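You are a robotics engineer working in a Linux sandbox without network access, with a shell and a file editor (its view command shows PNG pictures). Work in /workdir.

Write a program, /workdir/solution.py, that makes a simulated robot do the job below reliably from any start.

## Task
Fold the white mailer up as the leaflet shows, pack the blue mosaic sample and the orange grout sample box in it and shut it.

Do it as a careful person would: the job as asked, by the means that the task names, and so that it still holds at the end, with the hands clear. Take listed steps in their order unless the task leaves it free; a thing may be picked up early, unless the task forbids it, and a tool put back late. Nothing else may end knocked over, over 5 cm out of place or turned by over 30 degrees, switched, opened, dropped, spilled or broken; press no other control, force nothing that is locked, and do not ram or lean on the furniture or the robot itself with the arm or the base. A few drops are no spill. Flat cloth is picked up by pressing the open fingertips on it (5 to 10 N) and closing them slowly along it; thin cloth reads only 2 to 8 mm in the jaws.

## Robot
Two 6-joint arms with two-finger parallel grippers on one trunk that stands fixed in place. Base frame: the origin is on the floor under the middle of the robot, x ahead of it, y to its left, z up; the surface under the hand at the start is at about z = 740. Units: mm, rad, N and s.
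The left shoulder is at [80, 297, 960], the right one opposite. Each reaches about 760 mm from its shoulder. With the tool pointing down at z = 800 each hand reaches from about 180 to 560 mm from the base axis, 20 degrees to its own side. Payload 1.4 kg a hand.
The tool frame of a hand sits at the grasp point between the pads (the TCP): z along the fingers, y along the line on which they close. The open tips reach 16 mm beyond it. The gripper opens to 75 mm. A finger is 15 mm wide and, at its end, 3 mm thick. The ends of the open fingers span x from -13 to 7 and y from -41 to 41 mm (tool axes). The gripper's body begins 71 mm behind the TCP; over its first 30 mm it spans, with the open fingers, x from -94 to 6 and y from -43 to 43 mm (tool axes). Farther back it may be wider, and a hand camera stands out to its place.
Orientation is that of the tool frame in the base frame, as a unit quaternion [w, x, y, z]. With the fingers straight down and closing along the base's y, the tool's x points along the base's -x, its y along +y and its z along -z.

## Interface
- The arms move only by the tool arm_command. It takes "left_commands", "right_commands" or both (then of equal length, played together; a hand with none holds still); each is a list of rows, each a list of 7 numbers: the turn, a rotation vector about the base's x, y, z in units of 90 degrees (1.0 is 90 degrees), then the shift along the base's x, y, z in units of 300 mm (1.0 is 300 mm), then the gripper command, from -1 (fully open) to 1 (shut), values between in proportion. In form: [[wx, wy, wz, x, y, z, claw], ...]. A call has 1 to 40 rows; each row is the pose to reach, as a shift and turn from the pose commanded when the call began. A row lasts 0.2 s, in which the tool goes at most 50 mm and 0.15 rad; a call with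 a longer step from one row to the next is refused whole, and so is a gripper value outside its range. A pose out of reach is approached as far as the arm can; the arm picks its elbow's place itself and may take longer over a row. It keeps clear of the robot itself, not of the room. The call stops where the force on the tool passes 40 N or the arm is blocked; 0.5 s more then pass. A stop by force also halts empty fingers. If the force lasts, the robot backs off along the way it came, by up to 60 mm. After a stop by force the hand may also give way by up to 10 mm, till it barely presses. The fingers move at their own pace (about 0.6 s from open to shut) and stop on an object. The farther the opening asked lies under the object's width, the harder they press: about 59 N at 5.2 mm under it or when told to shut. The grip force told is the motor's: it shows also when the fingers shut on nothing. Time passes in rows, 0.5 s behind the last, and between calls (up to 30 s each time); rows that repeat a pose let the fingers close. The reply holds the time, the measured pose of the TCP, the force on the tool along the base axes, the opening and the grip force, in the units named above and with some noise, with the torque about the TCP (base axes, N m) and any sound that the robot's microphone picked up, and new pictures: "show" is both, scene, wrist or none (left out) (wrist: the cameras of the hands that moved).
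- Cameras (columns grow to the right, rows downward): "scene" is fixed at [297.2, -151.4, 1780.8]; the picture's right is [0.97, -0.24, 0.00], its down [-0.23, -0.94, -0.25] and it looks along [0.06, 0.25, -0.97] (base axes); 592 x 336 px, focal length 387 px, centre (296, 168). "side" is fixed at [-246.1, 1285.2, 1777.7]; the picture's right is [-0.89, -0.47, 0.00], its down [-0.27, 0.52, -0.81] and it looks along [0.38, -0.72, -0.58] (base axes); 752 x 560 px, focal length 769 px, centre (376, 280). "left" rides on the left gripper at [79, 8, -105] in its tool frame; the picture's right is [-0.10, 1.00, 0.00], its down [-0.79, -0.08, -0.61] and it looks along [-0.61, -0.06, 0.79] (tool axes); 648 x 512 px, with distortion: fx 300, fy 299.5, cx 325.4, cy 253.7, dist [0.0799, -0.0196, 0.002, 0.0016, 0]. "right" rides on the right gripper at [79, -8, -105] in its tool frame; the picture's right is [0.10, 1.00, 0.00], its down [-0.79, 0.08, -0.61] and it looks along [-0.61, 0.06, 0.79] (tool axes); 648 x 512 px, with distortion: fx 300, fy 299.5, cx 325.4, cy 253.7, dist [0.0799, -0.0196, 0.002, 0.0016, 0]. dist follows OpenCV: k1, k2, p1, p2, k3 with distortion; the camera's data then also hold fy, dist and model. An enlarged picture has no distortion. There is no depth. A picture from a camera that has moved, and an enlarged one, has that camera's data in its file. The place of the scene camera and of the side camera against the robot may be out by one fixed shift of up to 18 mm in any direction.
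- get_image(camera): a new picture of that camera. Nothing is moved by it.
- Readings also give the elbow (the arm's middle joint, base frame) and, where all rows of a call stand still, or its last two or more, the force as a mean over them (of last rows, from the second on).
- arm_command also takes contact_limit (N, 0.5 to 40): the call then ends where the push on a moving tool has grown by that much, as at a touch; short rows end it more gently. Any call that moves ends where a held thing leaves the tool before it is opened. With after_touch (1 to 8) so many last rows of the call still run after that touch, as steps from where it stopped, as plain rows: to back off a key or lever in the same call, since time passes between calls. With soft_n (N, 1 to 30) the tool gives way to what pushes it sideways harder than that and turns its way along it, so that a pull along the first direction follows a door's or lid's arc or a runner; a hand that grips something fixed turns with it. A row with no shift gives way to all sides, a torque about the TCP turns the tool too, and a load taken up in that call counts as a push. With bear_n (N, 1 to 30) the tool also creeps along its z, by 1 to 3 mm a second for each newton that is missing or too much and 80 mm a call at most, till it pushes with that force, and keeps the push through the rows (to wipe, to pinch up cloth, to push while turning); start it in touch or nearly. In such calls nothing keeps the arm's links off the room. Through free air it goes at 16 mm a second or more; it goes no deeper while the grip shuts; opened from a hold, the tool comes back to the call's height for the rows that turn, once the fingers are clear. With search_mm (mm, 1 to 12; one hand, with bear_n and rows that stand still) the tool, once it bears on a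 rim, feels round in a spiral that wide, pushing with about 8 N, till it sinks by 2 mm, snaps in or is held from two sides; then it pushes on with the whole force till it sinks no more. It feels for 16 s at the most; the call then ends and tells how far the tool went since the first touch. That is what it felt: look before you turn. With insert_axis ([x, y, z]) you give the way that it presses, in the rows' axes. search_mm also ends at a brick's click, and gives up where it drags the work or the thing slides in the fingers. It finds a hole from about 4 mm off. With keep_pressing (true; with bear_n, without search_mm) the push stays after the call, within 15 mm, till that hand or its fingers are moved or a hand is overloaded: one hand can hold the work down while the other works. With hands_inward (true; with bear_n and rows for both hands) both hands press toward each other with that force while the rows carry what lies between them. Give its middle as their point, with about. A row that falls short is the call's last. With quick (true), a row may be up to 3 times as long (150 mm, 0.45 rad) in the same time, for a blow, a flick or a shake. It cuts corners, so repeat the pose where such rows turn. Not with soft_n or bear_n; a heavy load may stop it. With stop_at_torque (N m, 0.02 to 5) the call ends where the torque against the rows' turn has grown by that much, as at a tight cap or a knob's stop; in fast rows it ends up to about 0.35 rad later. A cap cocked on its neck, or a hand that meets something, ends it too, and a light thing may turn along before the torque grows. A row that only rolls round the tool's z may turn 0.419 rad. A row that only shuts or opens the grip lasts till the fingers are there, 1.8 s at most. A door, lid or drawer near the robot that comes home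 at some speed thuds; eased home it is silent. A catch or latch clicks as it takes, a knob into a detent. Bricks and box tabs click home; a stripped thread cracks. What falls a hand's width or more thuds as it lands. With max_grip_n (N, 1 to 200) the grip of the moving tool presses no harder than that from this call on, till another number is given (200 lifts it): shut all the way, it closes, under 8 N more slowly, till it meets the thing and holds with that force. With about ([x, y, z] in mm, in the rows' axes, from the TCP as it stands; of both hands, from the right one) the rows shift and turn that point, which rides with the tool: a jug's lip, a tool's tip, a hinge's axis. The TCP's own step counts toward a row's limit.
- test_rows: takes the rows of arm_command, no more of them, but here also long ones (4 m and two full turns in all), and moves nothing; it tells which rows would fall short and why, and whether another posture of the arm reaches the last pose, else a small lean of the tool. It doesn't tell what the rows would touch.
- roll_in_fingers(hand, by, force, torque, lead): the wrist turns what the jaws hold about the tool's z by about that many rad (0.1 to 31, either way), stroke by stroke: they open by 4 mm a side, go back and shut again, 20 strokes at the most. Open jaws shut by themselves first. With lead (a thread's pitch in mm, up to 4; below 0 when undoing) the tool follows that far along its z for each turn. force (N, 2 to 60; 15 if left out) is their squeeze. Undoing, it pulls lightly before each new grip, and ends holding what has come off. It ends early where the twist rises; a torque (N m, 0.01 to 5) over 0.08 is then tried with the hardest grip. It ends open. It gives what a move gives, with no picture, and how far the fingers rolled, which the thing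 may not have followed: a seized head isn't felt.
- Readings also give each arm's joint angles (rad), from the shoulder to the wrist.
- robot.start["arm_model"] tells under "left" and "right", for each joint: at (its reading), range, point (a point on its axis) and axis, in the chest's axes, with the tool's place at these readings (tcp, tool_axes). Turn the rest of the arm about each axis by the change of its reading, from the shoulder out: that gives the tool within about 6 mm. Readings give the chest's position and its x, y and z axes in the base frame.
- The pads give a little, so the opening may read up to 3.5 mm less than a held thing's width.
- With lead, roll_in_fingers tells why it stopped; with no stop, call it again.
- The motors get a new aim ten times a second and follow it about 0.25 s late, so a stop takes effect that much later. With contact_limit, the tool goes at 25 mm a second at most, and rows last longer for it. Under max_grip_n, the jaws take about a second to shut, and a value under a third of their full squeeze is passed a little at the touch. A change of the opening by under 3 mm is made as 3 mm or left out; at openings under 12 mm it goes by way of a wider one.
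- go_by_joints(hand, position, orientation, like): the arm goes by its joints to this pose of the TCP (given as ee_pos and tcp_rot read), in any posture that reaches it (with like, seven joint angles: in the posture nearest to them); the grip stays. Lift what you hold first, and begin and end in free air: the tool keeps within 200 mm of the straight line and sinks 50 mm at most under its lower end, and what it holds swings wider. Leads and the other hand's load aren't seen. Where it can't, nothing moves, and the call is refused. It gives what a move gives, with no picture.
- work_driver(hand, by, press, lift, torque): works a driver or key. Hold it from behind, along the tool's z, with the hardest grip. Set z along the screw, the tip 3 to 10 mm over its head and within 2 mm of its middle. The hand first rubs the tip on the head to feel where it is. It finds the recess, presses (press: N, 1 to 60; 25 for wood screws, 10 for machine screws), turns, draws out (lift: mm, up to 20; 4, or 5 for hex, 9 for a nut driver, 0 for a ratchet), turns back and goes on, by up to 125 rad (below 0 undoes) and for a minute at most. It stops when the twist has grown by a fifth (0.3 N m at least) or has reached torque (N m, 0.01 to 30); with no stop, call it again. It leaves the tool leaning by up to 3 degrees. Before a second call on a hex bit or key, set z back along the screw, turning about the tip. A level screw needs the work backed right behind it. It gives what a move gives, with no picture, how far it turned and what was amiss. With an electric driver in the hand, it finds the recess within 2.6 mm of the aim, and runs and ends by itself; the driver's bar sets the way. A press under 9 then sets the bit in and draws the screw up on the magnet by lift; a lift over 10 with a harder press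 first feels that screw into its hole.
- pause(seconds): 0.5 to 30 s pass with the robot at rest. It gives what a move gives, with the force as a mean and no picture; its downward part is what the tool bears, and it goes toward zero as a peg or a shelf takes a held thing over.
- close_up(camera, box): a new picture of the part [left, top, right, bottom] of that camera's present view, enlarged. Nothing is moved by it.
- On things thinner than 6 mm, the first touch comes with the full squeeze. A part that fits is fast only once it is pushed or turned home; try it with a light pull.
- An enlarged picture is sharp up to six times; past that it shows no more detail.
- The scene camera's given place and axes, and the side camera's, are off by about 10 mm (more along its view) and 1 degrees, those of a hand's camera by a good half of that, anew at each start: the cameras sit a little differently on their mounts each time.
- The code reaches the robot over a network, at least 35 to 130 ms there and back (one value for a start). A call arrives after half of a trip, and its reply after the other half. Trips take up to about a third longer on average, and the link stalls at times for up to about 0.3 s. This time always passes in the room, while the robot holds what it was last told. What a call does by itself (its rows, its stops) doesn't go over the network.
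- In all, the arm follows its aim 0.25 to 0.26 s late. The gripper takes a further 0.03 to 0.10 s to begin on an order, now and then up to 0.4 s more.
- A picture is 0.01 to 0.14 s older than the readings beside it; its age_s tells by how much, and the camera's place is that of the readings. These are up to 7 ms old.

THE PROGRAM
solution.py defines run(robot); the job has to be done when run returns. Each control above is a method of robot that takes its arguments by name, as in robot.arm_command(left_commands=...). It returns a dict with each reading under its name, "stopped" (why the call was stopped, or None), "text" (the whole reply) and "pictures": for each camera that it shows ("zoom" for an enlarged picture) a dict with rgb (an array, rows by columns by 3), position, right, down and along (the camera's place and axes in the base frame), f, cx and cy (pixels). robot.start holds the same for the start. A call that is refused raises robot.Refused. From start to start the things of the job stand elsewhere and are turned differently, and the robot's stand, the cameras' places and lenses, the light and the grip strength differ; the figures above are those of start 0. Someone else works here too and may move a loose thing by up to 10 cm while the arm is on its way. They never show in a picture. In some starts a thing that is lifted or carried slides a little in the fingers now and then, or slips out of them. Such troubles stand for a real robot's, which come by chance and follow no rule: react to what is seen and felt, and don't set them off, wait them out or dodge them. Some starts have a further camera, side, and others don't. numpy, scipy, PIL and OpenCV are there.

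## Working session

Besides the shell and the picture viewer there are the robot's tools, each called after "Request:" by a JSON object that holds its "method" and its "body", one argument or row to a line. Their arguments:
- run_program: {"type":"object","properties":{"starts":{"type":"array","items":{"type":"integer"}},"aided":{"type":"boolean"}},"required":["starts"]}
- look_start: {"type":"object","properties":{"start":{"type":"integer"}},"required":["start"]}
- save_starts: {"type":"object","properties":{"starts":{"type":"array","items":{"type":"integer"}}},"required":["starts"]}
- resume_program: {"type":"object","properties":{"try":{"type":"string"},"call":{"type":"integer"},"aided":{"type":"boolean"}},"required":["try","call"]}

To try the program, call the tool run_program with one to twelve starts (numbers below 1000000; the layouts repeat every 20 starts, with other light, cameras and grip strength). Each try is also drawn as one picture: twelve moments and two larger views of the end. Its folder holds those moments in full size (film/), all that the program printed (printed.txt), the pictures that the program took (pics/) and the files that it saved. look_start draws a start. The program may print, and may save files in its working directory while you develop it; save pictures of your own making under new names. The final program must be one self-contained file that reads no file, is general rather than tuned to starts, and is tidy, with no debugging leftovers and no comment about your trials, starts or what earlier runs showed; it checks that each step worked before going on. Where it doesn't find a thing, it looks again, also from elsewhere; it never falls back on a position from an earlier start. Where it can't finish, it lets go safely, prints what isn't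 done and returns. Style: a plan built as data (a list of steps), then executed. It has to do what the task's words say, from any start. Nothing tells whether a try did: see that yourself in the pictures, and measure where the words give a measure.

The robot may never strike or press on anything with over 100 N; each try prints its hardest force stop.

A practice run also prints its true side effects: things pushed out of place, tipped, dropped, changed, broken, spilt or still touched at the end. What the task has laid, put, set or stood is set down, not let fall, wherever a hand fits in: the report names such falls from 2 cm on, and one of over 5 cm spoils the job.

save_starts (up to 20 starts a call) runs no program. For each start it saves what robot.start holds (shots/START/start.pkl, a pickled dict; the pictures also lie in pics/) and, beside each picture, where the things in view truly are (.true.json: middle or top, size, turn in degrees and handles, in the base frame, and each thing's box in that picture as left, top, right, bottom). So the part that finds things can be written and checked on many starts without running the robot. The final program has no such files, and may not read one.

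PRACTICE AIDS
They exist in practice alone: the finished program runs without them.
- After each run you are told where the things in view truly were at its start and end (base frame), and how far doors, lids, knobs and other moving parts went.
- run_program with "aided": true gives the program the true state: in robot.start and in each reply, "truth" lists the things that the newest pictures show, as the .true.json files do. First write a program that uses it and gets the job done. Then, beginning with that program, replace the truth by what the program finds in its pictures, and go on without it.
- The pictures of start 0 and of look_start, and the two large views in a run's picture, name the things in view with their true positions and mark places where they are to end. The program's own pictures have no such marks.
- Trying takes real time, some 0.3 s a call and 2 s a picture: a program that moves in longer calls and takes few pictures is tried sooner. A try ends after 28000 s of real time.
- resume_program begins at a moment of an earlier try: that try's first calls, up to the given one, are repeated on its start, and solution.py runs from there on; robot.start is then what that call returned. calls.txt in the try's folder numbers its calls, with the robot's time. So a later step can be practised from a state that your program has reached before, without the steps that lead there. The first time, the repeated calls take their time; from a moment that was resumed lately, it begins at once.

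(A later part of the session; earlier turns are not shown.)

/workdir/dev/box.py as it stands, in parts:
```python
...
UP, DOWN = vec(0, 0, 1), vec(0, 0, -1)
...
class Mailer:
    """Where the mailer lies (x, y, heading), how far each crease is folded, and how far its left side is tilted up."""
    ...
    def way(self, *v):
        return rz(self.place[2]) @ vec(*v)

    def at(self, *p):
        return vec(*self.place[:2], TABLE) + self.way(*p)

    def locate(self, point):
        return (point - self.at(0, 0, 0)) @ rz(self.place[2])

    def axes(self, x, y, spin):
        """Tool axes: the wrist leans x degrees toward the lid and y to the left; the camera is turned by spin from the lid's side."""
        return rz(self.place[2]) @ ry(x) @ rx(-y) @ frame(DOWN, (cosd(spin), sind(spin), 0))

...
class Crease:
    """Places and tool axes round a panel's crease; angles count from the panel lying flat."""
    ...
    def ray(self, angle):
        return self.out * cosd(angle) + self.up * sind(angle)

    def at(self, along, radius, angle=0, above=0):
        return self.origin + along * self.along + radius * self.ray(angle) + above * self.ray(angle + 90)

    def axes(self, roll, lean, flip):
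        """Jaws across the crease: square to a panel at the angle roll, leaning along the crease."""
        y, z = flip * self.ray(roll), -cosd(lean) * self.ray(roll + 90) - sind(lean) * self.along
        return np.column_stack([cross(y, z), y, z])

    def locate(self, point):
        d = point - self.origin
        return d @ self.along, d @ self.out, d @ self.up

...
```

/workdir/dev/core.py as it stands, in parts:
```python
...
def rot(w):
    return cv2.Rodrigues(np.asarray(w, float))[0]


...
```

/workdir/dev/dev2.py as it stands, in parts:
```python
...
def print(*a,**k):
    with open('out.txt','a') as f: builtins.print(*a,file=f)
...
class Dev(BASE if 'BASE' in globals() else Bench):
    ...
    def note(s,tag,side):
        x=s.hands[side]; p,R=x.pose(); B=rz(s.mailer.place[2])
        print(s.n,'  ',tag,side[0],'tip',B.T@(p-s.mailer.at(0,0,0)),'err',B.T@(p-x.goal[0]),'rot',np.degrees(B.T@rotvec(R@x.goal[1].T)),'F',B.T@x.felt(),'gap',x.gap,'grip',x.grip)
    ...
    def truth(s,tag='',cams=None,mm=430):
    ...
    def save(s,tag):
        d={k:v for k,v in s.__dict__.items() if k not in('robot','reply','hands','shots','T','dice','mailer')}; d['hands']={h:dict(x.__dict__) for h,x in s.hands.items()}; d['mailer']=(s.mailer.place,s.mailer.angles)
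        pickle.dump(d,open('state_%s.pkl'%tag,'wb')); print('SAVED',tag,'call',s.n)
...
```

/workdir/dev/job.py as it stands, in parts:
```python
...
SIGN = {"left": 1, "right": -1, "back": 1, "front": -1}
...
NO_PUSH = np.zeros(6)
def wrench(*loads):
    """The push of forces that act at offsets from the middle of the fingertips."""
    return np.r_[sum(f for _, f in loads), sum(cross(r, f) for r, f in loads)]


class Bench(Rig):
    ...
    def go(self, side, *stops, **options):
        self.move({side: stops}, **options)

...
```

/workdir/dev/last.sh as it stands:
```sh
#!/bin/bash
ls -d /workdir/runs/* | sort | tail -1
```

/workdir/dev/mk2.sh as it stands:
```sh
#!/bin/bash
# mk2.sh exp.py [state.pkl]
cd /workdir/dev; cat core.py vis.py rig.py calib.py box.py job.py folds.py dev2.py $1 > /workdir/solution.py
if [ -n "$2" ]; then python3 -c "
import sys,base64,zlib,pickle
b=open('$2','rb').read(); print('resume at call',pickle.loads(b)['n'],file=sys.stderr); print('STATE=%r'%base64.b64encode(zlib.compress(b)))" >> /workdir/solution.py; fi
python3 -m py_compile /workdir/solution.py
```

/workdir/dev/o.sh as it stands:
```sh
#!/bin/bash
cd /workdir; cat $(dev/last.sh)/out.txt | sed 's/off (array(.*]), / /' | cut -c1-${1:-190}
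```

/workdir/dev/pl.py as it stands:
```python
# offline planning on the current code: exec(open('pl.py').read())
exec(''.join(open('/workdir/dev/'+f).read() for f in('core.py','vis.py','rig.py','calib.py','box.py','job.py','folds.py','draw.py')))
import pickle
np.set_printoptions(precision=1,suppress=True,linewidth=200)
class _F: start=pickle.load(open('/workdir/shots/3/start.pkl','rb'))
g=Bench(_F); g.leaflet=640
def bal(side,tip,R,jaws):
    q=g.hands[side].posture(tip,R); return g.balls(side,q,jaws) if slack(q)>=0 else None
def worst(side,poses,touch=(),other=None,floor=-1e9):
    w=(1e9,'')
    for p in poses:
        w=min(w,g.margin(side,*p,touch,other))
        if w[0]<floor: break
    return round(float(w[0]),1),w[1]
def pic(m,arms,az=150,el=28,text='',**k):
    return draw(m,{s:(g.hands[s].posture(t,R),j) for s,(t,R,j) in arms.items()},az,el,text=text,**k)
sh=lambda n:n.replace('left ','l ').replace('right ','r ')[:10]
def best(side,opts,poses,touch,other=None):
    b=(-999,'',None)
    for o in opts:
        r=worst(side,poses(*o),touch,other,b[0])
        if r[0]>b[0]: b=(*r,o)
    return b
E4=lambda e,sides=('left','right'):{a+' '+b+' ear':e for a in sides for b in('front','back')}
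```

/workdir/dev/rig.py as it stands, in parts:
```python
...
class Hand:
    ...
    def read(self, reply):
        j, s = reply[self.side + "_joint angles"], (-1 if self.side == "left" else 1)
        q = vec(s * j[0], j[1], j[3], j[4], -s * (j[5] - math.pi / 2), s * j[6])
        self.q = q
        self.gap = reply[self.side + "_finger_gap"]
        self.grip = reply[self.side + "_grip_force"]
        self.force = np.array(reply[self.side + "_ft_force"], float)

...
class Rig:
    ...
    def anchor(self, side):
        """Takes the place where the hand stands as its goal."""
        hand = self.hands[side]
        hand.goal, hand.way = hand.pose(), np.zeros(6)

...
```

```bash
cd /workdir/dev; ./o.sh 230 | sed 's/off (array(\([^)]*\))/\1/; s/ rot \[[^]]*\]//; s/LBE=[0-9.]* LFE=[0-9.]* //' | awk '!/track/ || NR%6<2' | cut -c1-170
```

```text
   choose left 24 ('front', (-8, -29, 1))
219 t=0 under box [403.5 217.4  -0.5]  764.0, 8) B=87.9 F=85.4 LO=2.6 RBE=-18.1 RO=2.3 RT=4.8
222 t=0  box [403.5 221.4  -0.9]  741.0, 0) F=85.0 LI=7.2 LO=24.4 LT=8.0 RBE=-18.1
224 t=0  box [403.5 221.4  -0.9]  741.0, 0) F=85.0 LI=7.6 LO=37.9 LT=8.5 RBE=-18.1
225    track [-0.3 -0.1 -0.1] l tip [ -7.9 169.9  82.6] err [ 0.1 -0.9  1.7] F [ 0.4 -1.9  0. ] gap 33.9 grip 0.0
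226 t=0  box [403.5 221.4  -0.9]  741.0, 0) F=85.0 LI=7.2 LO=54.5 LT=8.2 RBE=-18.1
228 t=0  box [403.5 221.4  -0.9]  741.0, 0) F=85.0 LI=6.5 LO=69.1 LT=7.4 RBE=-18.1
230 t=0  box [403.5 221.4  -0.9]  741.0, 0) F=85.0 LI=6.0 LO=81.8 LT=6.8 RBE=-18.1
231    track [ 0.1 -0.7 -0.6] l tip [ -5.3 109.   80. ] err [2.7 2.9 0.9] F [ 0.8 -2.9 -1.7] gap 69.8 grip 0.0
232 t=0  box [403.5 221.4  -0.9]  741.0, 0) F=85.0 LI=10.8 LO=90.4 LT=12.9 RBE=-18.1
234 t=0  box [403.5 221.4  -0.9]  741.0, 0) B=85.8 F=85.0 LI=13.5 LO=90.4 LT=25.6
236 t=0  box [403.5 221.4  -0.9]  741.0, 0) B=85.7 F=85.0 LI=13.3 LO=90.4 LT=43.2
237    track [ 0.  -0.6 -0.5] l tip [-9.4 82.  61.4] err [-1.4 -0.9 -1.1] F [ 0.8 -3.9 -3.8] gap 61.9 grip 0.4
238 t=0  box [403.5 220.4  -0.7]  741.0, 0) B=85.7 F=85.0 LI=13.0 LO=90.5 LT=60.0
240 t=0  box [403.5 220.4  -0.7]  741.0, 0) B=85.7 F=85.0 LI=12.2 LO=90.5 LT=75.8
242 t=0  box [403.5 220.4  -0.7]  741.0, 0) B=85.7 F=85.1 LI=11.2 LO=90.5 LT=92.3
243    track [ 0.5 -0.2 -0.3] l tip [-10.4  80.1  43.1] err [-2.4 -0.8 -0.9] F [ 0.7 -1.4 -3.9] gap 46.4 grip 1.4
244 t=0  box [403.5 220.4  -0.9]  742.0, 0) B=85.7 F=85.3 LI=24.7 LO=90.4 LT=95.0
246 t=0  box [403.5 220.4  -1.1]  742.0, 0) B=85.7 F=85.4 LI=36.8 LO=90.4 LT=95.8
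248 t=0  box [403.5 220.4  -1.1]  742.0, 0) B=85.8 F=85.5 LI=48.6 LO=90.3 LT=96.3
249    track [ 0.8  1.2 -0.8] l tip [-6.5 91.8 25.2] err [ 1.5 -2.1  1.3] F [ 1.8  1.8 -3.7] gap 32.3 grip 0.2
250 t=0  box [403.5 220.4  -1.1]  742.0, 0) B=85.8 F=85.5 LI=61.8 LO=90.1 LT=96.8
251    closed l tip [-5.8 91.5 22.9] err [  2.2 -10.    1.9] F [ 2.6  2.2 -6.5] gap 23.0 grip 15.5
252 t=0 closed box [403.5 220.4  -1.1]  741.0, 0) B=85.8 F=85.3 LI=77.1 LO=90.4 LT=86.5
253    pressed l tip [-5.4 96.1 22.9] err [ 0.5  4.6 -0. ] F [ -2.1  -0.7 -13.2] gap 15.5 grip 14.4
254 t=0 pressed box [403.5 220.4  -1.1]  741.0, 0) B=85.8 F=85.3 LI=99.1 LO=90.3 LT=72.5
255    clamped l tip [-6.1 98.4 22.6] err [-0.3  6.9 -0.3] F [-1.1 -1.1  0.2] gap 8.6 grip 58.8
256 t=0 clamped box [403.5 220.4  -1. ]  741.0, 0) B=85.8 F=85.3 LI=110.2 LO=90.3 LT=69.9
258    holds l tip [-7.1 99.6 23.5] err [0. 0. 0.] F [-0.7 -0.6 -0.9] gap 8.3 grip 59.6
259 t=0 holds box [403.5 218.4  -0.2]  742.0, 0) B=85.8 F=83.7 LI=110.7 LO=90.3 LT=69.3
263    pinned l tip [-7.1 99.7 22.9] err [0. 0. 0.] F [ -0.5   0.1 -11. ] gap 8.3 grip 58.8
265 t=0 look box [397.5 253.4  -1.9]  741.0, 0) B=85.7 F=83.3 LI=110.9 LO=90.3 LT=69.1
SAVED f call 267
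   choose right 16 ('front', (0, 0, 0))
273    track [-0.1 -0.7  0.3] r tip [  23.3 -107.1   31.4] err [-1.3  1.6  0.9] F [ 0.4  2.  -0.3] gap 0.0 grip 30.3
274    track [ 0.3 -0.4 -0.5] r tip [ 24.9 -90.5  35.3] err [0.5 2.4 6.1] F [ 1.4  2.7 -0.7] gap 0.0 grip 29.8
279 t=0 ear box [397.5 253.4  -1.8]  741.0, 0) B=85.7 F=83.3 LI=110.8 LO=90.3 LT=69.2 RBE=161.3
285 t=0 look box [397.5 253.4  -1.8]  741.0, 0) F=83.3 LI=110.8 LO=90.3 LT=69.2 RBE=95.1
   choose right 16 ('front', (0, 0, 0))
293    track [ 0.3  0.5 -1.4] r tip [ -25.5 -108.3   34.3] err [0.5 1.6 2.2] F [-0.5 -0.3  1.8] gap 0.0 grip 30.7
294    track [ 0.3 -0.2 -0.8] r tip [-26.4 -92.8  29.7] err [-1.3  1.9 -1.2] F [-0.6 -0.5  1.3] gap 0.0 grip 30.7
299 t=0 ear box [397.5 253.4  -1.8]  741.0, 0) B=85.7 F=83.3 LI=110.8 LO=90.3 LT=69.2 RBE=95.1 RFE=149.7
305 t=0 look box [397.5 253.4  -1.8]  741.0, 0) F=83.3 LI=110.8 LO=90.3 LT=69.2 RBE=95.1 RFE=87.9
310    pinned l tip [ -9.1 100.5  23.1] err [0. 0. 0.] F [-0.2  0.5 -9.3] gap 8.3 grip 59.4
312 t=0 look box [399.5 231.4  16.8]  742.0, 0) B=85.6 F=83.3 LI=111.5 LO=90.3 LT=68.5 RBE=95.0 RFE=87.8
SAVED g call 314
   choose right 14 ('samples', (-2, -33, -1))
318 t=0 under box [400.5 234.4  16.6]  763.0, 12) B=85.6 F=83.3 LI=112.0 LO=90.0 LT=68.0 RFE=87.8
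320    track [ 0.3  0.3 -0.2] r tip [  -3.7 -200.4   55. ] err [-1.7  0.1 -0.1] F [-1.6 -1.3  1.7] gap 0.0 grip 30.9
321 t=0  box [403.5 228.4  17.2]  742.0, 0) B=85.6 F=83.3 LI=111.7 LO=90.3 LT=68.3 RFE=87.8 RI=7.2 RO=24.2 RT=8.1
323 t=0  box [403.5 228.4  17.2]  742.0, 1) F=83.3 LI=111.7 LO=90.3 LT=68.3 RBE=95.0 RFE=87.8 RI=7.5 RO=37.1 RT=8.4
325 t=0  box [403.5 228.4  17.2]  742.0, 0) F=83.3 LI=111.8 LO=90.1 LT=68.2 RBE=95.0 RFE=87.8 RI=7.1 RO=54.8 RT=8.1
326    track [ 0.7  0.7 -1.1] r tip [  -1.2 -150.    87.6] err [0.8 1.8 3.3] F [ 1.   2.2 -1.5] gap 50.9 grip 0.0
327 t=0  box [403.5 228.4  17.2]  742.0, 0) F=83.3 LI=111.9 LO=90.0 LT=68.1 RBE=95.0 RFE=87.8 RI=6.7 RO=69.2 RT=7.5
329 t=0  box [403.5 228.4  17.2]  742.0, 0) F=83.3 LI=111.9 LO=90.0 LT=68.1 RBE=95.0 RFE=88.2 RI=5.9 RO=82.3 RT=6.7
331 t=0  box [403.5 228.4  17.2]  742.0, 0) F=83.3 LI=112.0 LO=90.0 LT=68.1 RBE=95.0 RFE=92.7 RI=9.1 RO=90.7 RT=11.1
332    track [-0.5  1.8 -0.5] r tip [   0.7 -101.2   72.3] err [ 2.7 -4.8 -1.8] F [ 1.2  4.4 -2.4] gap 69.8 grip 0.1
333 t=0  box [403.5 229.4  17.2]  742.0, 0) F=83.3 LI=112.0 LO=90.0 LT=68.0 RBE=96.0 RFE=93.5 RI=13.1 RO=90.7 RT=22.2
335 t=0  box [403.5 229.4  17.2]  741.0, 0) F=83.3 LI=111.9 LO=90.0 LT=68.1 RBE=99.8 RFE=95.6 RI=12.6 RO=90.9 RT=41.3
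337 t=0  box [403.5 229.4  17.2]  741.0, 0) F=83.3 LI=111.8 LO=90.2 LT=68.2 RBE=100.8 RFE=96.2 RI=12.6 RO=91.0 RT=59.2
338    track [-0.4  0.8  0. ] r tip [ -3.2 -79.2  56.2] err [-1.2  1.7 -0.4] F [-0.   3.7 -4.6] gap 57.9 grip 1.5
339 t=0  box [403.5 230.4  17.2]  741.0, 0) F=83.3 LI=111.8 LO=90.2 LT=68.2 RBE=100.8 RFE=96.2 RI=11.8 RO=91.0 RT=74.6
341 t=0  box [403.5 230.4  17.2]  741.0, 0) F=83.3 LI=111.8 LO=90.3 LT=68.2 RBE=100.9 RFE=96.2 RI=19.8 RO=91.0 RT=82.6
343 t=0  box [403.5 230.4  17.2]  741.0, 0) F=83.3 LI=111.8 LO=90.3 LT=68.2 RBE=96.5 RFE=94.4 RI=38.5 RO=90.7 RT=79.4
344    track [ 0.8  0.1 -0.8] r tip [ -3.  -79.7  39.4] err [-1.   3.5  1.4] F [ 0.5  0.4 -3.1] gap 43.8 grip 1.4
345 t=0  box [403.5 230.4  17.2]  741.0, 0) B=85.6 F=83.4 LI=111.8 LO=90.3 LT=68.2 RBE=95.7 RFE=94.1 RI=50.1 RO=90.7 RT=81.9
347 t=0  box [403.5 230.4  17.2]  741.0, 0) B=85.6 F=83.5 LI=111.8 LO=90.3 LT=68.2 RBE=94.5 RFE=93.4 RI=60.8 RO=90.6 RT=81.8
349 t=0  box [403.5 230.4  17.2]  741.0, 0) B=85.6 F=83.6 LI=111.7 LO=90.3 LT=68.3 RBE=92.1 RFE=91.5 RI=76.3 RO=90.0 RT=82.2
350    closed r tip [  1.3 -94.3  24.9] err [3.3 7.2 3.9] F [-0.2 -0.8  0.4] gap 13.8 grip 9.7
351 t=0 closed box [403.5 230.4  17.2]  741.0, 0) B=85.6 F=83.5 LI=111.7 LO=90.3 LT=68.3 RBE=91.3 RFE=90.9 RI=106.3 RO=90.5 RT=68.9
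352    pressed r tip [  2.7 -97.2  25.8] err [ 1.4 -2.8  0.9] F [ -0.2   0.4 -18.2] gap 8.6 grip 33.2
353 t=0 pressed box [403.5 230.4  17.2]  741.0, 0) F=83.4 LI=111.7 LO=90.3 LT=68.3 RBE=89.6 RFE=89.6 RI=111.3 RO=90.0 RT=68.7
354    clamped r tip [  1.3 -96.3  24.4] err [ 0.  -2.  -0.5] F [-0.6  0.8 -1.1] gap 8.6 grip 33.5
355 t=0 clamped box [403.5 230.4  17.2]  742.0, 0) F=83.4 LI=111.7 LO=90.3 LT=68.3 RBE=89.6 RFE=89.6 RI=111.3 RO=90.0 RT=68.7
SAVED h call 355
```

```bash
cd /workdir/dev
cat > x1.py <<'E'
def exp(g):
    h=g.hands['right']
    def rep(t,s='right'): g.note(t,s); g.truth('',['scene'])
    g.anchor('right')
    for f in (10,5):
        g.go('right',(None,None,0,10*DOWN),rest=6,max_grip_n=f); rep('grip %d'%f)
    g.anchor('right')
    g.go('right',(None,None,9.7,10*DOWN),rest=6,max_grip_n=200); rep('9.7')
    g.go('right',(None,None,25,NO_PUSH),rest=4); rep('open')
    g.anchor('left')
    g.go('left',(None,None,25,NO_PUSH),rest=4); rep('open','left')
    print(g.reply['text'])
    g.truth('end'); g.save('i')
E
./mk2.sh x1.py ../runs/058_start3/state_h.pkl
```

```text
resume at call 355
```

Request:
{"method": "resume_program", "body": {
  "try": "058_start3",
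  "call": 355,
  "aided": true
}}

```text
start 3: the program ran to its end; ended at 457 s after 12 calls; force stops 0; side effects: sample mailer right side is still touched; sample mailer right inner is still touched; sample mailer left inner is still touched; picture: runs/059_start3/film.png
truly, at the start (base frame, mm): white mailer middle [397.0, 145.0, 741.0], turned -91.0 degrees; blue mosaic sample middle [439.0, -185.0, 760.0], turned -83.0 degrees; white mailer inside top [401.0, 145.0, 743.0], turned -91.0 degrees; orange grout sample box middle [528.0, -176.0, 761.0], turned -88.0 degrees; white mailer front wall middle [302.0, 147.0, 741.0], turned to 0.0 degrees (shut 90.0, open 0.0); white mailer left front ear middle [305.0, 275.0, 741.0], turned to -0.0 degrees (shut 90.0, open 0.0); white mailer left outer wall middle [400.0, 280.0, 741.0], turned to 0.0 degrees (shut 90.0, open 0.0); white mailer left wall top middle [400.0, 314.0, 741.0], turned to 0.0 degrees (shut 90.0, open 0.0); white mailer back wall middle [493.0, 143.0, 741.0], turned to -0.0 degrees (shut 90.0, open 0.0); white mailer left back ear middle [494.0, 271.0, 741.0], turned to 0.0 degrees (shut 90.0, open 0.0); white mailer right front ear middle [300.0, 18.0, 741.0], turned to -0.0 degrees (shut 90.0, open 0.0); white mailer left inner wall middle [401.0, 349.0, 741.0], turned to 0.0 degrees (shut 90.0, open 0.0); white mailer right outer wall middle [394.0, 10.0, 741.0], turned to 0.0 degrees (shut 90.0, open 0.0); blue work shorts middle [514.0, -368.0, 772.0], its own corners (two of the hem, then the upper outer ends) [[554.0, -320.0, 741.0], [444.0, -340.0, 741.0], [427.0, -317.0, 766.0], [557.0, -277.0, 745.0]], the middle of its top edge [429.0, -360.0, 785.0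], 20% lying open; white mailer right wall top middle [393.0, -25.0, 741.0], turned to 0.0 degrees (shut 90.0, open 0.0); white mailer right back ear middle [489.0, 14.0, 741.0], turned to 0.0 degrees (shut 90.0, open 0.0)
truly, at the end (base frame, mm): white mailer middle [407.0, 225.0, 742.0], turned -76.0 degrees; blue mosaic sample middle [439.0, -185.0, 760.0], turned -83.0 degrees; white mailer inside top [411.0, 226.0, 743.0], turned -76.0 degrees; orange grout sample box middle [528.0, -176.0, 761.0], turned -88.0 degrees; white mailer right inner wall middle [429.0, 138.0, 778.0], turned to 98.0 degrees (shut 90.0, open 0.0); white mailer right outer wall middle [432.0, 124.0, 773.0], turned to 88.9 degrees (shut 90.0, open 0.0); white mailer left front ear middle [344.0, 312.0, 775.0], turned to 89.4 degrees (shut 90.0, open 0.0); white mailer left inner wall middle [385.0, 311.0, 777.0], turned to 95.0 degrees (shut 90.0, open 0.0); white mailer left outer wall middle [381.0, 326.0, 773.0], turned to 88.9 degrees (shut 90.0, open 0.0); white mailer right front ear middle [393.0, 118.0, 775.0], turned to 89.4 degrees (shut 90.0, open 0.0); white mailer left wall top middle [382.0, 323.0, 806.0], turned to 69.3 degrees (shut 90.0, open 0.0); white mailer right wall top middle [432.0, 127.0, 806.0], turned to 66.4 degrees (shut 90.0, open 0.0); white mailer left back ear middle [419.0, 331.0, 774.0], turned to 89.4 degrees (shut 90.0, open 0.0); white mailer front wall middle [341.0, 208.0, 773.0], turned to 83.3 degrees (shut 90.0, open 0.0); white mailer back wall middle [471.0, 241.0, 773.0], turned to 85.2 degrees (shut 90.0, open 0.0); white mailer right lid wing middle [507.0, 131.0, 868.0], turned to 1.2 degrees (shut 90.0, open 0.0)
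truly, parts that move: white mailer front wall turns from 90 (shut) to 0 (open) degrees: 0 at the start, 0 to 87.7 on the way, 83.3 at the end; white mailer left front ear turns from 90 (shut) to 0 (open) degrees: -0 at the start, -0 to 91.4 on the way, 89.4 at the end; white mailer left outer wall turns from 90 (shut) to 0 (open) degrees: 0 at the start, 0 to 90.5 on the way, 88.9 at the end; white mailer left wall top turns from 90 (shut) to 0 (open) degrees: 0 at the start, 0 to 96.8 on the way, 69.3 at the end; white mailer back wall turns from 90 (shut) to 0 (open) degrees: -0 at the start, -0 to 89.1 on the way, 85.2 at the end; white mailer left back ear turns from 90 (shut) to 0 (open) degrees: 0 at the start, 0 to 91.6 on the way, 89.4 at the end; white mailer right front ear turns from 90 (shut) to 0 (open) degrees: -0 at the start, -0 to 150.3 on the way, 89.4 at the end; white mailer left inner wall turns from 90 (shut) to 0 (open) degrees: 0 at the start, 0 to 112 on the way, 95 at the end
```

```bash
cd /workdir/dev; ./o.sh 230 | sed 's/off (array(\([^)]*\))/\1/; s/ rot \[[^]]*\]//; s/LBE=[0-9.]* LFE=[0-9.]* //' | cut -c1-170
```

```text
356    grip 10 r tip [  2.2 -95.8  25. ] err [0.9 0.5 0.6] F [ 0.  -0.6 -9.5] gap 8.6 grip 33.3
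357 t=0  box [403.5 230.4  17.2]  741.0, 0) F=83.4 LI=111.7 LO=90.3 LT=68.3 RBE=89.6 RFE=89.6 RI=111.2 RO=90.0 RT=68.8
358    grip 5 r tip [  1.  -94.9  24.3] err [-0.4  1.4 -0.1] F [-0.1  0.1 -8.3] gap 8.6 grip 33.8
359 t=0  box [403.5 230.4  17.2]  741.0, 0) F=83.4 LI=111.7 LO=90.3 LT=68.3 RBE=89.7 RFE=89.7 RI=111.2 RO=90.1 RT=68.8
360    9.7 r tip [-10.3 -96.6   8. ] err [-11.2  -1.7 -16.3] F [-0.7 -0.8 -4.2] gap 9.9 grip 2.4
361 t=0  box [403.5 230.4  17.2]  741.0, 0) F=83.4 LI=111.7 LO=90.3 LT=68.3 RBE=89.6 RFE=89.7 RI=110.2 RO=90.0 RT=69.6
362    open r tip [ -1.4 -92.4  18.9] err [-2.3  2.5 -5.4] F [ 0.4 -0.8  2.7] gap 25.0 grip 0.5
363 t=0  box [403.5 230.4  17.2]  741.0, 0) B=85.6 F=83.3 LI=111.7 LO=90.3 LT=68.3 RBE=89.5 RFE=89.4 RI=99.8 RO=89.0 RT=66.5
364    open l tip [-8.5 97.9 24.3] err [-0.  -4.7  1.7] F [0.1 0.5 1.7] gap 25.4 grip 0.4
365 t=0  box [407.5 230.4  15.2]  742.0, 0) B=85.2 F=83.3 LI=95.1 LO=88.9 LT=69.3 RBE=89.5 RFE=89.4 RI=98.0 RO=88.9 RT=66.4
2.01 times; it has an f, cx and cy of its own
367 t=0 end box [407.5 230.4  15.2]  741.0, 0) B=85.2 F=83.3 LI=95.0 LO=88.9 LT=69.3 RBE=89.5 RFE=89.4 RI=98.0 RO=88.9 RT=66.4
SAVED i call 367
```

```bash
cd /workdir/dev; cat > x1.py <<'E'
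def exp(g):
    def rep(t,s): g.note(t,s); _,a=g.truth('',['scene']); return a.get(s+' top',0)>80
    for s,roll in (('right',0),('left',4)):
        h=g.hands[s]; g.anchor(s); tip,R=h.goal
        R=rot(g.mailer.way(SIGN[s]*math.radians(roll),0,0))@R
        for j in (8.9,8.2,7.5):
            g.go(s,(tip,R,13,NO_PUSH),rest=1,max_grip_n=200)
            g.go(s,(None,None,j,NO_PUSH),rest=3)
            if rep('shut %.1f'%j,s): break
            g.go(s,(tip-3*UP,None,None,8*DOWN),rest=2)
            if rep('down',s): break
    g.truth('end'); g.save('i')
E
./mk2.sh x1.py ../runs/058_start3/state_h.pkl
```

```text
resume at call 355
```

Request:
{"method": "resume_program", "body": {
  "try": "058_start3",
  "call": 355,
  "aided": true
}}

```text
start 3: the program ran to its end; ended at 474 s after 33 calls; force stops 0; side effects: sample mailer right side is still touched; sample mailer right inner is still touched; sample mailer left side is still touched; sample mailer left inner is still touched; picture: runs/060_start3/film.png
truly, at the start (base frame, mm): white mailer middle [397.0, 145.0, 741.0], turned -91.0 degrees; blue mosaic sample middle [439.0, -185.0, 760.0], turned -83.0 degrees; white mailer inside top [401.0, 145.0, 743.0], turned -91.0 degrees; orange grout sample box middle [528.0, -176.0, 761.0], turned -88.0 degrees; white mailer front wall middle [302.0, 147.0, 741.0], turned to 0.0 degrees (shut 90.0, open 0.0); white mailer left front ear middle [305.0, 275.0, 741.0], turned to -0.0 degrees (shut 90.0, open 0.0); white mailer left outer wall middle [400.0, 280.0, 741.0], turned to 0.0 degrees (shut 90.0, open 0.0); white mailer left wall top middle [400.0, 314.0, 741.0], turned to 0.0 degrees (shut 90.0, open 0.0); white mailer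 back wall middle [493.0, 143.0, 741.0], turned to -0.0 degrees (shut 90.0, open 0.0); white mailer left back ear middle [494.0, 271.0, 741.0], turned to 0.0 degrees (shut 90.0, open 0.0); white mailer right front ear middle [300.0, 18.0, 741.0], turned to -0.0 degrees (shut 90.0, open 0.0); white mailer left inner wall middle [401.0, 349.0, 741.0], turned to 0.0 degrees (shut 90.0, open 0.0); white mailer right outer wall middle [394.0, 10.0, 741.0], turned to 0.0 degrees (shut 90.0, open 0.0); blue work shorts middle [514.0, -368.0, 772.0], its own corners (two of the hem, then the upper outer ends) [[554.0, -320.0, 741.0], [444.0, -340.0, 741.0], [427.0, -317.0, 766.0], [557.0, -277.0, 745.0]], the middle of its top edge [429.0, -360.0, 785.0], 20% lying open; white mailer right wall top middle [393.0, -25.0, 741.0], turned to 0.0 degrees (shut 90.0, open 0.0); white mailer right back ear middle [489.0, 14.0, 741.0], turned to 0.0 degrees (shut 90.0, open 0.0)
truly, at the end (base frame, mm): white mailer middle [410.0, 222.0, 741.0], turned -75.0 degrees; blue mosaic sample middle [439.0, -185.0, 760.0], turned -83.0 degrees; orange grout sample box middle [528.0, -176.0, 761.0], turned -88.0 degrees; white mailer right outer wall middle [436.0, 122.0, 773.0], turned to 90.1 degrees (shut 90.0, open 0.0); white mailer right inner wall middle [434.0, 129.0, 776.0], turned to 111.3 degrees (shut 90.0, open 0.0); white mailer left front ear middle [347.0, 309.0, 775.0], turned to 90.0 degrees (shut 90.0, open 0.0); white mailer left inner wall middle [386.0, 316.0, 776.0], turned to 111.5 degrees (shut 90.0, open 0.0); white mailer left outer wall middle [384.0, 322.0, 773.0], turned to 90.4 degrees (shut 90.0, open 0.0); white mailer right front ear middle [397.0, 116.0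, 775.0], turned to 89.7 degrees (shut 90.0, open 0.0); white mailer right wall top middle [435.0, 126.0, 806.0], turned to 68.7 degrees (shut 90.0, open 0.0); white mailer left wall top middle [385.0, 319.0, 806.0], turned to 68.5 degrees (shut 90.0, open 0.0); white mailer right back ear middle [472.0, 135.0, 774.0], turned to 89.7 degrees (shut 90.0, open 0.0); white mailer left back ear middle [421.0, 329.0, 774.0], turned to 90.0 degrees (shut 90.0, open 0.0); white mailer front wall middle [345.0, 205.0, 773.0], turned to 83.4 degrees (shut 90.0, open 0.0); white mailer back wall middle [474.0, 239.0, 773.0], turned to 85.5 degrees (shut 90.0, open 0.0); white mailer right lid wing middle [510.0, 129.0, 868.0], turned to 1.2 degrees (shut 90.0, open 0.0)
truly, parts that move: white mailer front wall turns from 90 (shut) to 0 (open) degrees: 0 at the start, 0 to 83.4 on the way, 83.4 at the end; white mailer left front ear turns from 90 (shut) to 0 (open) degrees: -0 at the start, -0 to 90.7 on the way, 90 at the end; white mailer left outer wall turns from 90 (shut) to 0 (open) degrees: 0 at the start, 0 to 90.4 on the way, 90.4 at the end; white mailer left wall top turns from 90 (shut) to 0 (open) degrees: 0 at the start, 0 to 69.5 on the way, 68.5 at the end; white mailer back wall turns from 90 (shut) to 0 (open) degrees: -0 at the start, -0 to 85.6 on the way, 85.5 at the end; white mailer left back ear turns from 90 (shut) to 0 (open) degrees: 0 at the start, 0 to 90 on the way, 90 at the end; white mailer right front ear turns from 90 (shut) to 0 (open) degrees: -0 at the start, -0 to 90 on the way, 89.7 at the end; white mailer left inner wall turns from 90 (shut) to 0 (open) degrees: 0 at the start, 0 to 113 on the way, 111.5 at the end
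```

```bash
cd /workdir/dev; ./o.sh 230 | sed 's/off (array(\([^)]*\))/\1/; s/LBE=[0-9.]* LFE=[0-9.]* //' | cut -c1-190
```

```text
357    shut 8.9 r tip [  1.5 -96.3  25.2] err [0.2 0.  0.8] rot [-0.1 -0.   0.2] F [0.  0.1 1.1] gap 9.1 grip 8.9
358 t=0  box [403.5 230.4  17.2]  741.0, 0) B=85.6 F=83.3 LI=111.7 LO=90.3 LT=68.3 RBE=89.7 RFE=89.8 RI=111.4 RO=90.2 RT=68.6
359    down r tip [  2.3 -96.5  25.9] err [ 0.9 -0.2  4.5] rot [-0.2 -0.2  0.1] F [  1.7   0.6 -11.8] gap 9.1 grip 9.3
360 t=0  box [403.5 230.4  17.2]  741.0, 0) B=85.6 F=83.3 LI=111.7 LO=90.3 LT=68.3 RBE=89.7 RFE=89.7 RI=111.0 RO=90.1 RT=69.0
362    shut 8.2 r tip [ -1.9 -98.   16.8] err [-3.3 -1.7 -7.6] rot [-0.1  1.   0. ] F [ 0.1 -0.7  2.5] gap 8.5 grip 50.1
363 t=0  box [403.5 230.4  17.2]  742.0, 0) B=85.6 F=83.3 LI=111.6 LO=90.3 LT=68.4 RBE=89.6 RFE=89.6 RI=111.5 RO=90.0 RT=68.5
364    down r tip [ -2.1 -96.7  18. ] err [-3.4 -0.4 -3.4] rot [-0.2  0.8  0.3] F [ 0.6 -0.1 -8.4] gap 8.5 grip 50.0
365 t=0  box [403.5 230.4  17.2]  741.0, 0) B=85.6 F=83.3 LI=111.7 LO=90.3 LT=68.3 RBE=89.7 RFE=89.7 RI=111.5 RO=90.1 RT=68.5
367    shut 7.5 r tip [ -2.  -96.3  18.1] err [-3.4  0.  -6.3] rot [-0.2  0.9  0.3] F [-0.2 -0.4  2.7] gap 9.1 grip 10.1
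368 t=0  box [403.5 230.4  17.2]  742.0, 0) B=85.6 F=83.4 LI=111.7 LO=90.3 LT=68.3 RBE=89.6 RFE=89.6 RI=110.6 RO=90.0 RT=69.4
369    down r tip [ -0.9 -97.   19.3] err [-2.2 -0.7 -2.1] rot [-0.3  0.6  0.3] F [ 1.4 -0.2 -9.9] gap 9.1 grip 9.9
370 t=0  box [403.5 230.4  17.2]  741.0, 0) B=85.6 F=83.4 LI=111.7 LO=90.3 LT=68.3 RBE=89.6 RFE=89.6 RI=110.6 RO=90.0 RT=69.4
TEXT 372 ['stopped in row 4 (left hand): the held thing left the tool; the commanded pose is now the measured one'] stopped in row 4 (left hand): the held thing left the tool; the commanded 
373    shut 8.9 l tip [-13.6 103.2  21.2] err [-6.   0.9 -1.8] rot [-0.7  1.7  0.2] F [0.4 0.  3.6] gap 8.5 grip 57.4
374 t=0  box [407.5 229.4  16.2]  745.0, 2) B=85.5 F=83.4 LI=113.0 LO=90.3 LT=66.9 RBE=90.0 RFE=90.0 RI=110.1 RO=90.4 RT=70.0
375    down l tip [-15.2  99.7  13.9] err [-7.6 -2.7 -6.1] rot [-1.7  1.7  0.5] F [-1.4  1.3 -2. ] gap 8.6 grip 58.8
376 t=0  box [407.5 227.4  17.2]  742.0, 0) B=85.5 F=83.4 LI=111.8 LO=90.4 LT=68.2 RBE=89.8 RFE=89.9 RI=110.8 RO=90.3 RT=69.2
378    shut 8.2 l tip [-11.2 102.9  21.6] err [-3.6  0.6 -1.5] rot [0.1 0.7 0.1] F [0.7 0.5 0.3] gap 9.6 grip 11.3
379 t=0  box [410.5 229.4  15.2]  744.0, 1) B=85.5 F=83.4 LI=111.4 LO=90.4 LT=68.6 RBE=89.9 RFE=89.9 RI=110.9 RO=90.3 RT=69.1
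380    down l tip [-12.2 102.2  17.9] err [-4.6 -0.1 -2.2] rot [-0.4  1.   0.4] F [ 1.   0.8 -8.6] gap 9.9 grip 12.5
381 t=0  box [409.5 228.4  16.2]  741.0, 0) B=85.5 F=83.4 LI=110.8 LO=90.4 LT=69.2 RBE=89.7 RFE=89.7 RI=111.2 RO=90.0 RT=68.8
383    shut 7.5 l tip [ -9.5 101.6  22.9] err [-1.9 -0.8 -0.2] rot [-0.3  0.4 -0.3] F [ 0.8  0.2 -0.2] gap 9.6 grip 21.5
384 t=0  box [410.5 228.4  15.2]  742.0, 0) B=85.5 F=83.4 LI=111.8 LO=90.4 LT=68.2 RBE=89.9 RFE=89.9 RI=111.3 RO=90.3 RT=68.7
385    down l tip [ -9.9 101.3  21.3] err [-2.3 -1.   1.2] rot [-0.8  0.4  0.2] F [  2.4   0.8 -12.2] gap 9.6 grip 21.1
386 t=0  box [410.5 227.4  16.2]  741.0, 0) B=85.5 F=83.4 LI=111.5 LO=90.4 LT=68.4 RBE=89.7 RFE=89.7 RI=111.3 RO=90.1 RT=68.7
388 t=0 end box [410.5 227.4  16.2]  741.0, 0) B=85.5 F=83.4 LI=111.5 LO=90.4 LT=68.5 RBE=89.7 RFE=89.7 RI=111.3 RO=90.1 RT=68.7
SAVED i call 388
```

```bash
cd /workdir/dev
cat > /tmp/a5.py <<'E'
exec(open('/workdir/dev/pl.py').read())
base={'back':86,'front':84,'left back ear':90,'left front ear':90,'lid':-4,'left outer':90,'left top':70,'left inner':110}
m=Mailer((397,254,-2),base); c=Crease(m,'left outer'); other=bal('left',c.at(-8,0,0,20),c.axes(9,-29,1),17)
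res=[]
for X in (35,45,52):
  for o in product((-45,-30,-15,0),(-60,-45,-30),range(90,280,15)):
    R=m.axes(*o); res.append((worst('right',[(m.at(X,97,68),R,0,m)],('left top','left inner','left outer'),other),X,o))
res.sort(reverse=True); print(res[:8])
E
python3 /tmp/a5.py
```

```text
[((-15.7, 'back'), 52, (-45, -60, 105)), ((-18.1, 'other arm'), 52, (-45, -60, 120)), ((-21.7, 'other arm'), 52, (-45, -60, 135)), ((-25.5, 'other arm'), 45, (-45, -60, 105)), ((-29.0, 'other arm'), 45, (-45, -60, 120)), ((-32.5, 'other arm'), 45, (-45, -60, 135)), ((-32.6, 'other arm'), 52, (-45, -45, 105)), ((-35.4, 'other arm'), 45, (-45, -60, 150))]
```

```bash
cd /workdir/dev; cat > x1.py <<'E'
def exp(g):
    def rep(t,s): g.note(t,s); _,a=g.truth('',['scene']); return a.get(s+' top',0)>76
    for s,lean,X,F in (('right',-33,0,9),('left',-29,-8,14)):
        h=g.hands[s]; g.anchor(s); tip,R=h.goal; c=Crease(g.mailer,s+' outer'); a0,o0,u0=c.locate(tip)
        def st(up,force,down,gap=18):
            roll=math.degrees(math.asin((gap-9.6)/(64.5-up)))
            inner=c.at(a0,o0-4.8,0,up); mid=inner+c.ray(roll)*gap/2; edge=c.at(a0-10,o0+4.8,0,64.5)
            return mid,c.axes(roll,lean,SIGN[s]),gap,wrench((inner-mid,force*c.out+down/2*DOWN),(edge-mid,-force*c.out+down/2*DOWN))
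        g.go(s,(None,None,18,NO_PUSH),rest=1,max_grip_n=200)
        g.go(s,st(27,0,0),turn=4); rep('cocked',s)
        g.go(s,st(27,F,2),rest=2); rep('pushed',s)
        for up,d in ((24,8),(20,14),(16,18),(12,18)):
            g.go(s,st(up,F,d),rest=1)
            rep('slide',s)
        g.anchor(s); g.go(s,(None,None,30,NO_PUSH),rest=2); rep('open',s)
        if s=='right':
            g.go(s,(tip,R),rest=1); g.go(s,(None,None,0),rest=3); rep('clamp',s)
    g.truth('end'); g.save('i')
E
./mk2.sh x1.py ../runs/058_start3/state_h.pkl
```

```text
resume at call 355
```

Request:
{"method": "resume_program", "body": {
  "try": "058_start3",
  "call": 355,
  "aided": true
}}

```text
start 3: the program ran to its end; ended at 474 s after 36 calls; force stops 0; side effects: sample mailer right side is still touched; sample mailer right inner is still touched; picture: runs/061_start3/film.png
truly, at the start (base frame, mm): white mailer middle [397.0, 145.0, 741.0], turned -91.0 degrees; blue mosaic sample middle [439.0, -185.0, 760.0], turned -83.0 degrees; white mailer inside top [401.0, 145.0, 743.0], turned -91.0 degrees; orange grout sample box middle [528.0, -176.0, 761.0], turned -88.0 degrees; white mailer front wall middle [302.0, 147.0, 741.0], turned to 0.0 degrees (shut 90.0, open 0.0); white mailer left front ear middle [305.0, 275.0, 741.0], turned to -0.0 degrees (shut 90.0, open 0.0); white mailer left outer wall middle [400.0, 280.0, 741.0], turned to 0.0 degrees (shut 90.0, open 0.0); white mailer left wall top middle [400.0, 314.0, 741.0], turned to 0.0 degrees (shut 90.0, open 0.0); white mailer back wall middle [493.0, 143.0, 741.0], turned to -0.0 degrees (shut 90.0, open 0.0); white mailer left back ear middle [494.0, 271.0, 741.0], turned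 to 0.0 degrees (shut 90.0, open 0.0); white mailer right front ear middle [300.0, 18.0, 741.0], turned to -0.0 degrees (shut 90.0, open 0.0); white mailer left inner wall middle [401.0, 349.0, 741.0], turned to 0.0 degrees (shut 90.0, open 0.0); white mailer right outer wall middle [394.0, 10.0, 741.0], turned to 0.0 degrees (shut 90.0, open 0.0); blue work shorts middle [514.0, -368.0, 772.0], its own corners (two of the hem, then the upper outer ends) [[554.0, -320.0, 741.0], [444.0, -340.0, 741.0], [427.0, -317.0, 766.0], [557.0, -277.0, 745.0]], the middle of its top edge [429.0, -360.0, 785.0], 20% lying open; white mailer right wall top middle [393.0, -25.0, 741.0], turned to 0.0 degrees (shut 90.0, open 0.0); white mailer right back ear middle [489.0, 14.0, 741.0], turned to 0.0 degrees (shut 90.0, open 0.0)
truly, at the end (base frame, mm): white mailer middle [402.0, 227.0, 742.0], turned -74.0 degrees; blue mosaic sample middle [439.0, -185.0, 760.0], turned -83.0 degrees; orange grout sample box middle [528.0, -176.0, 761.0], turned -88.0 degrees; white mailer right inner wall middle [429.0, 134.0, 776.0], turned to 112.1 degrees (shut 90.0, open 0.0); white mailer right outer wall middle [431.0, 128.0, 773.0], turned to 90.0 degrees (shut 90.0, open 0.0); white mailer left front ear middle [337.0, 312.0, 775.0], turned to 89.6 degrees (shut 90.0, open 0.0); white mailer left outer wall middle [374.0, 326.0, 773.0], turned to 89.8 degrees (shut 90.0, open 0.0); white mailer left inner wall middle [376.0, 320.0, 776.0], turned to 108.4 degrees (shut 90.0, open 0.0); white mailer right front ear middle [393.0, 120.0, 775.0], turned to 89.6 degrees (shut 90.0, open 0.0); white mailer right wall top middle [430.0, 131.0, 806.0], turned to 67.9 degrees (shut 90.0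, open 0.0); white mailer right back ear middle [466.0, 141.0, 774.0], turned to 89.6 degrees (shut 90.0, open 0.0); white mailer left wall top middle [375.0, 323.0, 806.0], turned to 70.6 degrees (shut 90.0, open 0.0); white mailer left back ear middle [411.0, 334.0, 774.0], turned to 89.6 degrees (shut 90.0, open 0.0); white mailer front wall middle [337.0, 208.0, 773.0], turned to 83.4 degrees (shut 90.0, open 0.0); white mailer right lid wing middle [505.0, 136.0, 868.0], turned to 1.2 degrees (shut 90.0, open 0.0); white mailer back wall middle [466.0, 245.0, 773.0], turned to 85.5 degrees (shut 90.0, open 0.0)
truly, parts that move: white mailer front wall turns from 90 (shut) to 0 (open) degrees: 0 at the start, 0 to 83.4 on the way, 83.4 at the end; white mailer left front ear turns from 90 (shut) to 0 (open) degrees: -0 at the start, -0 to 91.1 on the way, 89.6 at the end; white mailer left outer wall turns from 90 (shut) to 0 (open) degrees: 0 at the start, 0 to 90.5 on the way, 89.8 at the end; white mailer left wall top turns from 90 (shut) to 0 (open) degrees: 0 at the start, 0 to 71.6 on the way, 70.6 at the end; white mailer back wall turns from 90 (shut) to 0 (open) degrees: -0 at the start, -0 to 85.6 on the way, 85.5 at the end; white mailer left back ear turns from 90 (shut) to 0 (open) degrees: 0 at the start, 0 to 91.2 on the way, 89.6 at the end; white mailer right front ear turns from 90 (shut) to 0 (open) degrees: -0 at the start, -0 to 90.9 on the way, 89.6 at the end; white mailer left inner wall turns from 90 (shut) to 0 (open) degrees: 0 at the start, 0 to 111.7 on the way, 108.4 at the end
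```

```bash
cd /workdir/dev; ./o.sh 230 | sed 's/off (array(\([^)]*\))/\1/; s/LBE=[0-9.]* LFE=[0-9.]* //' | cut -c1-190
```

```text
357    cocked r tip [  1.5 -97.8  28.7] err [ 0.1  2.5 -1.8] rot [ 1.3  0.3 -0.3] F [-0.9 -0.7  3. ] gap 17.9 grip 2.4
358 t=0  box [403.5 230.4  17.2]  742.0, 0) B=85.6 F=83.3 LI=111.6 LO=90.3 LT=68.4 RBE=91.0 RFE=90.9 RI=108.7 RO=90.4 RT=68.6
359    pushed r tip [  2.2 -99.2  29.7] err [ 0.8  1.1 -0.8] rot [ 0.2 -0.2 -0.1] F [-1.5 -1.4  2.2] gap 18.1 grip 2.4
360 t=0  box [403.5 230.4  17.2]  742.0, 0) B=85.6 F=83.3 LI=111.6 LO=90.3 LT=68.4 RBE=89.8 RFE=89.9 RI=109.5 RO=89.9 RT=69.2
361    slide r tip [  -0.1 -100.5   18.6] err [-1.4 -0.2 -8.8] rot [ 0.2  0.2 -0.1] F [-1.5 -1.8 -4.3] gap 17.9 grip 1.7
362 t=0  box [403.5 230.4  17.2]  741.0, 0) B=85.6 F=83.4 LI=111.7 LO=90.3 LT=68.3 RBE=89.9 RFE=89.9 RI=110.2 RO=90.3 RT=69.8
363    slide r tip [  -4.6 -100.5   11.2] err [ -5.9  -0.2 -12. ] rot [0.2 1.2 0.1] F [-1.3 -2.2 -9.3] gap 17.8 grip 1.2
364 t=0  box [403.5 230.4  17.2]  741.0, 0) B=85.6 F=83.4 LI=111.7 LO=90.3 LT=68.3 RBE=90.0 RFE=89.9 RI=109.6 RO=90.3 RT=70.4
365    slide r tip [  -5.3 -101.1   10.3] err [-6.6 -0.7 -8.8] rot [-0.5  0.8  0.2] F [ -1.   -2.9 -13.3] gap 17.8 grip 0.2
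366 t=0  box [403.5 230.4  17.2]  741.0, 0) B=85.6 F=83.4 LI=111.7 LO=90.3 LT=68.3 RBE=90.0 RFE=89.7 RI=109.6 RO=90.1 RT=70.4
367    slide r tip [  -5.1 -100.1   11.1] err [-6.4  0.2 -3.9] rot [-1.   0.7  0.3] F [ -0.2  -2.2 -15.2] gap 17.8 grip 0.1
368 t=0  box [403.5 230.4  17.2]  741.0, 0) B=85.6 F=83.4 LI=111.7 LO=90.3 LT=68.3 RBE=90.0 RFE=89.6 RI=109.6 RO=90.0 RT=70.4
369    open r tip [  -2.9 -101.3   15.2] err [ 2.2 -1.1  4.1] rot [-0.7 -0.8 -0.5] F [0.3 0.8 0.6] gap 29.8 grip 0.0
370 t=0  box [403.5 230.4  17.2]  741.0, 0) B=85.6 F=83.4 LI=111.7 LO=90.3 LT=68.3 RBE=89.6 RFE=89.6 RI=109.5 RO=89.9 RT=69.3
372    clamp r tip [  1.3 -97.3  22.9] err [-0.  -1.  -1.5] rot [-0.1  0.2  0. ] F [-0.4 -0.7  1.2] gap 8.5 grip 59.4
373 t=0  box [403.5 230.4  17.2]  742.0, 0) B=85.6 F=83.4 LI=111.7 LO=90.3 LT=68.3 RBE=89.7 RFE=89.7 RI=111.5 RO=90.1 RT=68.6
375    cocked l tip [ -8.  103.6  29.1] err [-0.4 -3.  -1.4] rot [-1.4  0.2  0.9] F [-1.6  0.3  4.7] gap 18.6 grip 4.6
376 t=0  box [407.5 229.4  16.2]  743.0, 0) B=85.5 F=83.3 LI=107.2 LO=90.5 LT=68.6 RBE=89.9 RFE=90.0 RI=111.5 RO=90.4 RT=68.5
377    pushed l tip [ -9.5 106.9  29.6] err [-1.9  0.3 -0.9] rot [0.2 0.4 0.4] F [-2.   1.6  5.1] gap 18.2 grip 3.2
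378 t=0  box [405.5 231.4  16.2]  742.0, 0) B=85.5 F=83.3 LI=109.3 LO=90.3 LT=68.7 RBE=89.8 RFE=89.8 RI=111.8 RO=90.2 RT=68.2
379    slide l tip [-10.5 107.8  25.8] err [-2.9  1.1 -1.6] rot [0.5 0.6 0.3] F [ 1.   2.9 -8.9] gap 18.4 grip 4.1
380 t=0  box [404.5 231.4  17.2]  742.0, 0) B=85.5 F=83.3 LI=109.6 LO=90.4 LT=68.7 RBE=89.6 RFE=89.6 RI=112.0 RO=90.0 RT=68.0
381    slide l tip [-11.7 108.   17.9] err [-4.2  1.3 -5.3] rot [0.3 0.7 0.5] F [-0.6  2.2 -8.4] gap 18.6 grip 4.6
382 t=0  box [404.5 231.4  17.2]  742.0, 0) B=85.5 F=83.3 LI=109.8 LO=90.4 LT=68.6 RBE=89.6 RFE=89.6 RI=112.0 RO=90.0 RT=68.0
TEXT 383 ['stopped in row 2 (left hand): the held thing left the tool; the commanded pose is now the measured one'] stopped in row 2 (left hand): the held thing left the tool; the commanded 
384    slide l tip [-17.3 108.4  12.9] err [-9.8  1.8 -6.2] rot [-0.2  1.8 -0.2] F [-2.2  1.6 -3.5] gap 18.2 grip 3.4
385 t=0  box [402.5 232.4  17.2]  742.0, 0) B=85.5 F=83.3 LI=109.9 LO=90.4 LT=68.7 RBE=89.6 RFE=89.6 RI=112.0 RO=90.0 RT=68.0
386    slide l tip [-19.3 109.8   8.3] err [-11.8   3.1  -6.6] rot [ 0.6  2.5 -0.2] F [-0.4  2.6 -8.3] gap 17.9 grip 1.4
387 t=0  box [402.5 232.4  17.2]  742.0, 0) B=85.5 F=83.4 LI=109.5 LO=90.3 LT=70.5 RBE=89.6 RFE=89.6 RI=112.2 RO=90.0 RT=67.8
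388    open l tip [-18.8 109.9  10.4] err [0.6 0.1 2.1] rot [ 0.2 -0.  -0.4] F [ 0.  -1.   1.2] gap 29.9 grip 0.2
389 t=0  box [402.5 232.4  17.2]  742.0, 0) B=85.5 F=83.4 LI=108.4 LO=89.8 LT=70.6 RBE=89.6 RFE=89.6 RI=112.1 RO=90.0 RT=67.9
391 t=0 end box [402.5 232.4  17.2]  742.0, 0) B=85.5 F=83.4 LI=108.4 LO=89.8 LT=70.6 RBE=89.6 RFE=89.6 RI=112.1 RO=90.0 RT=67.9
SAVED i call 391
```

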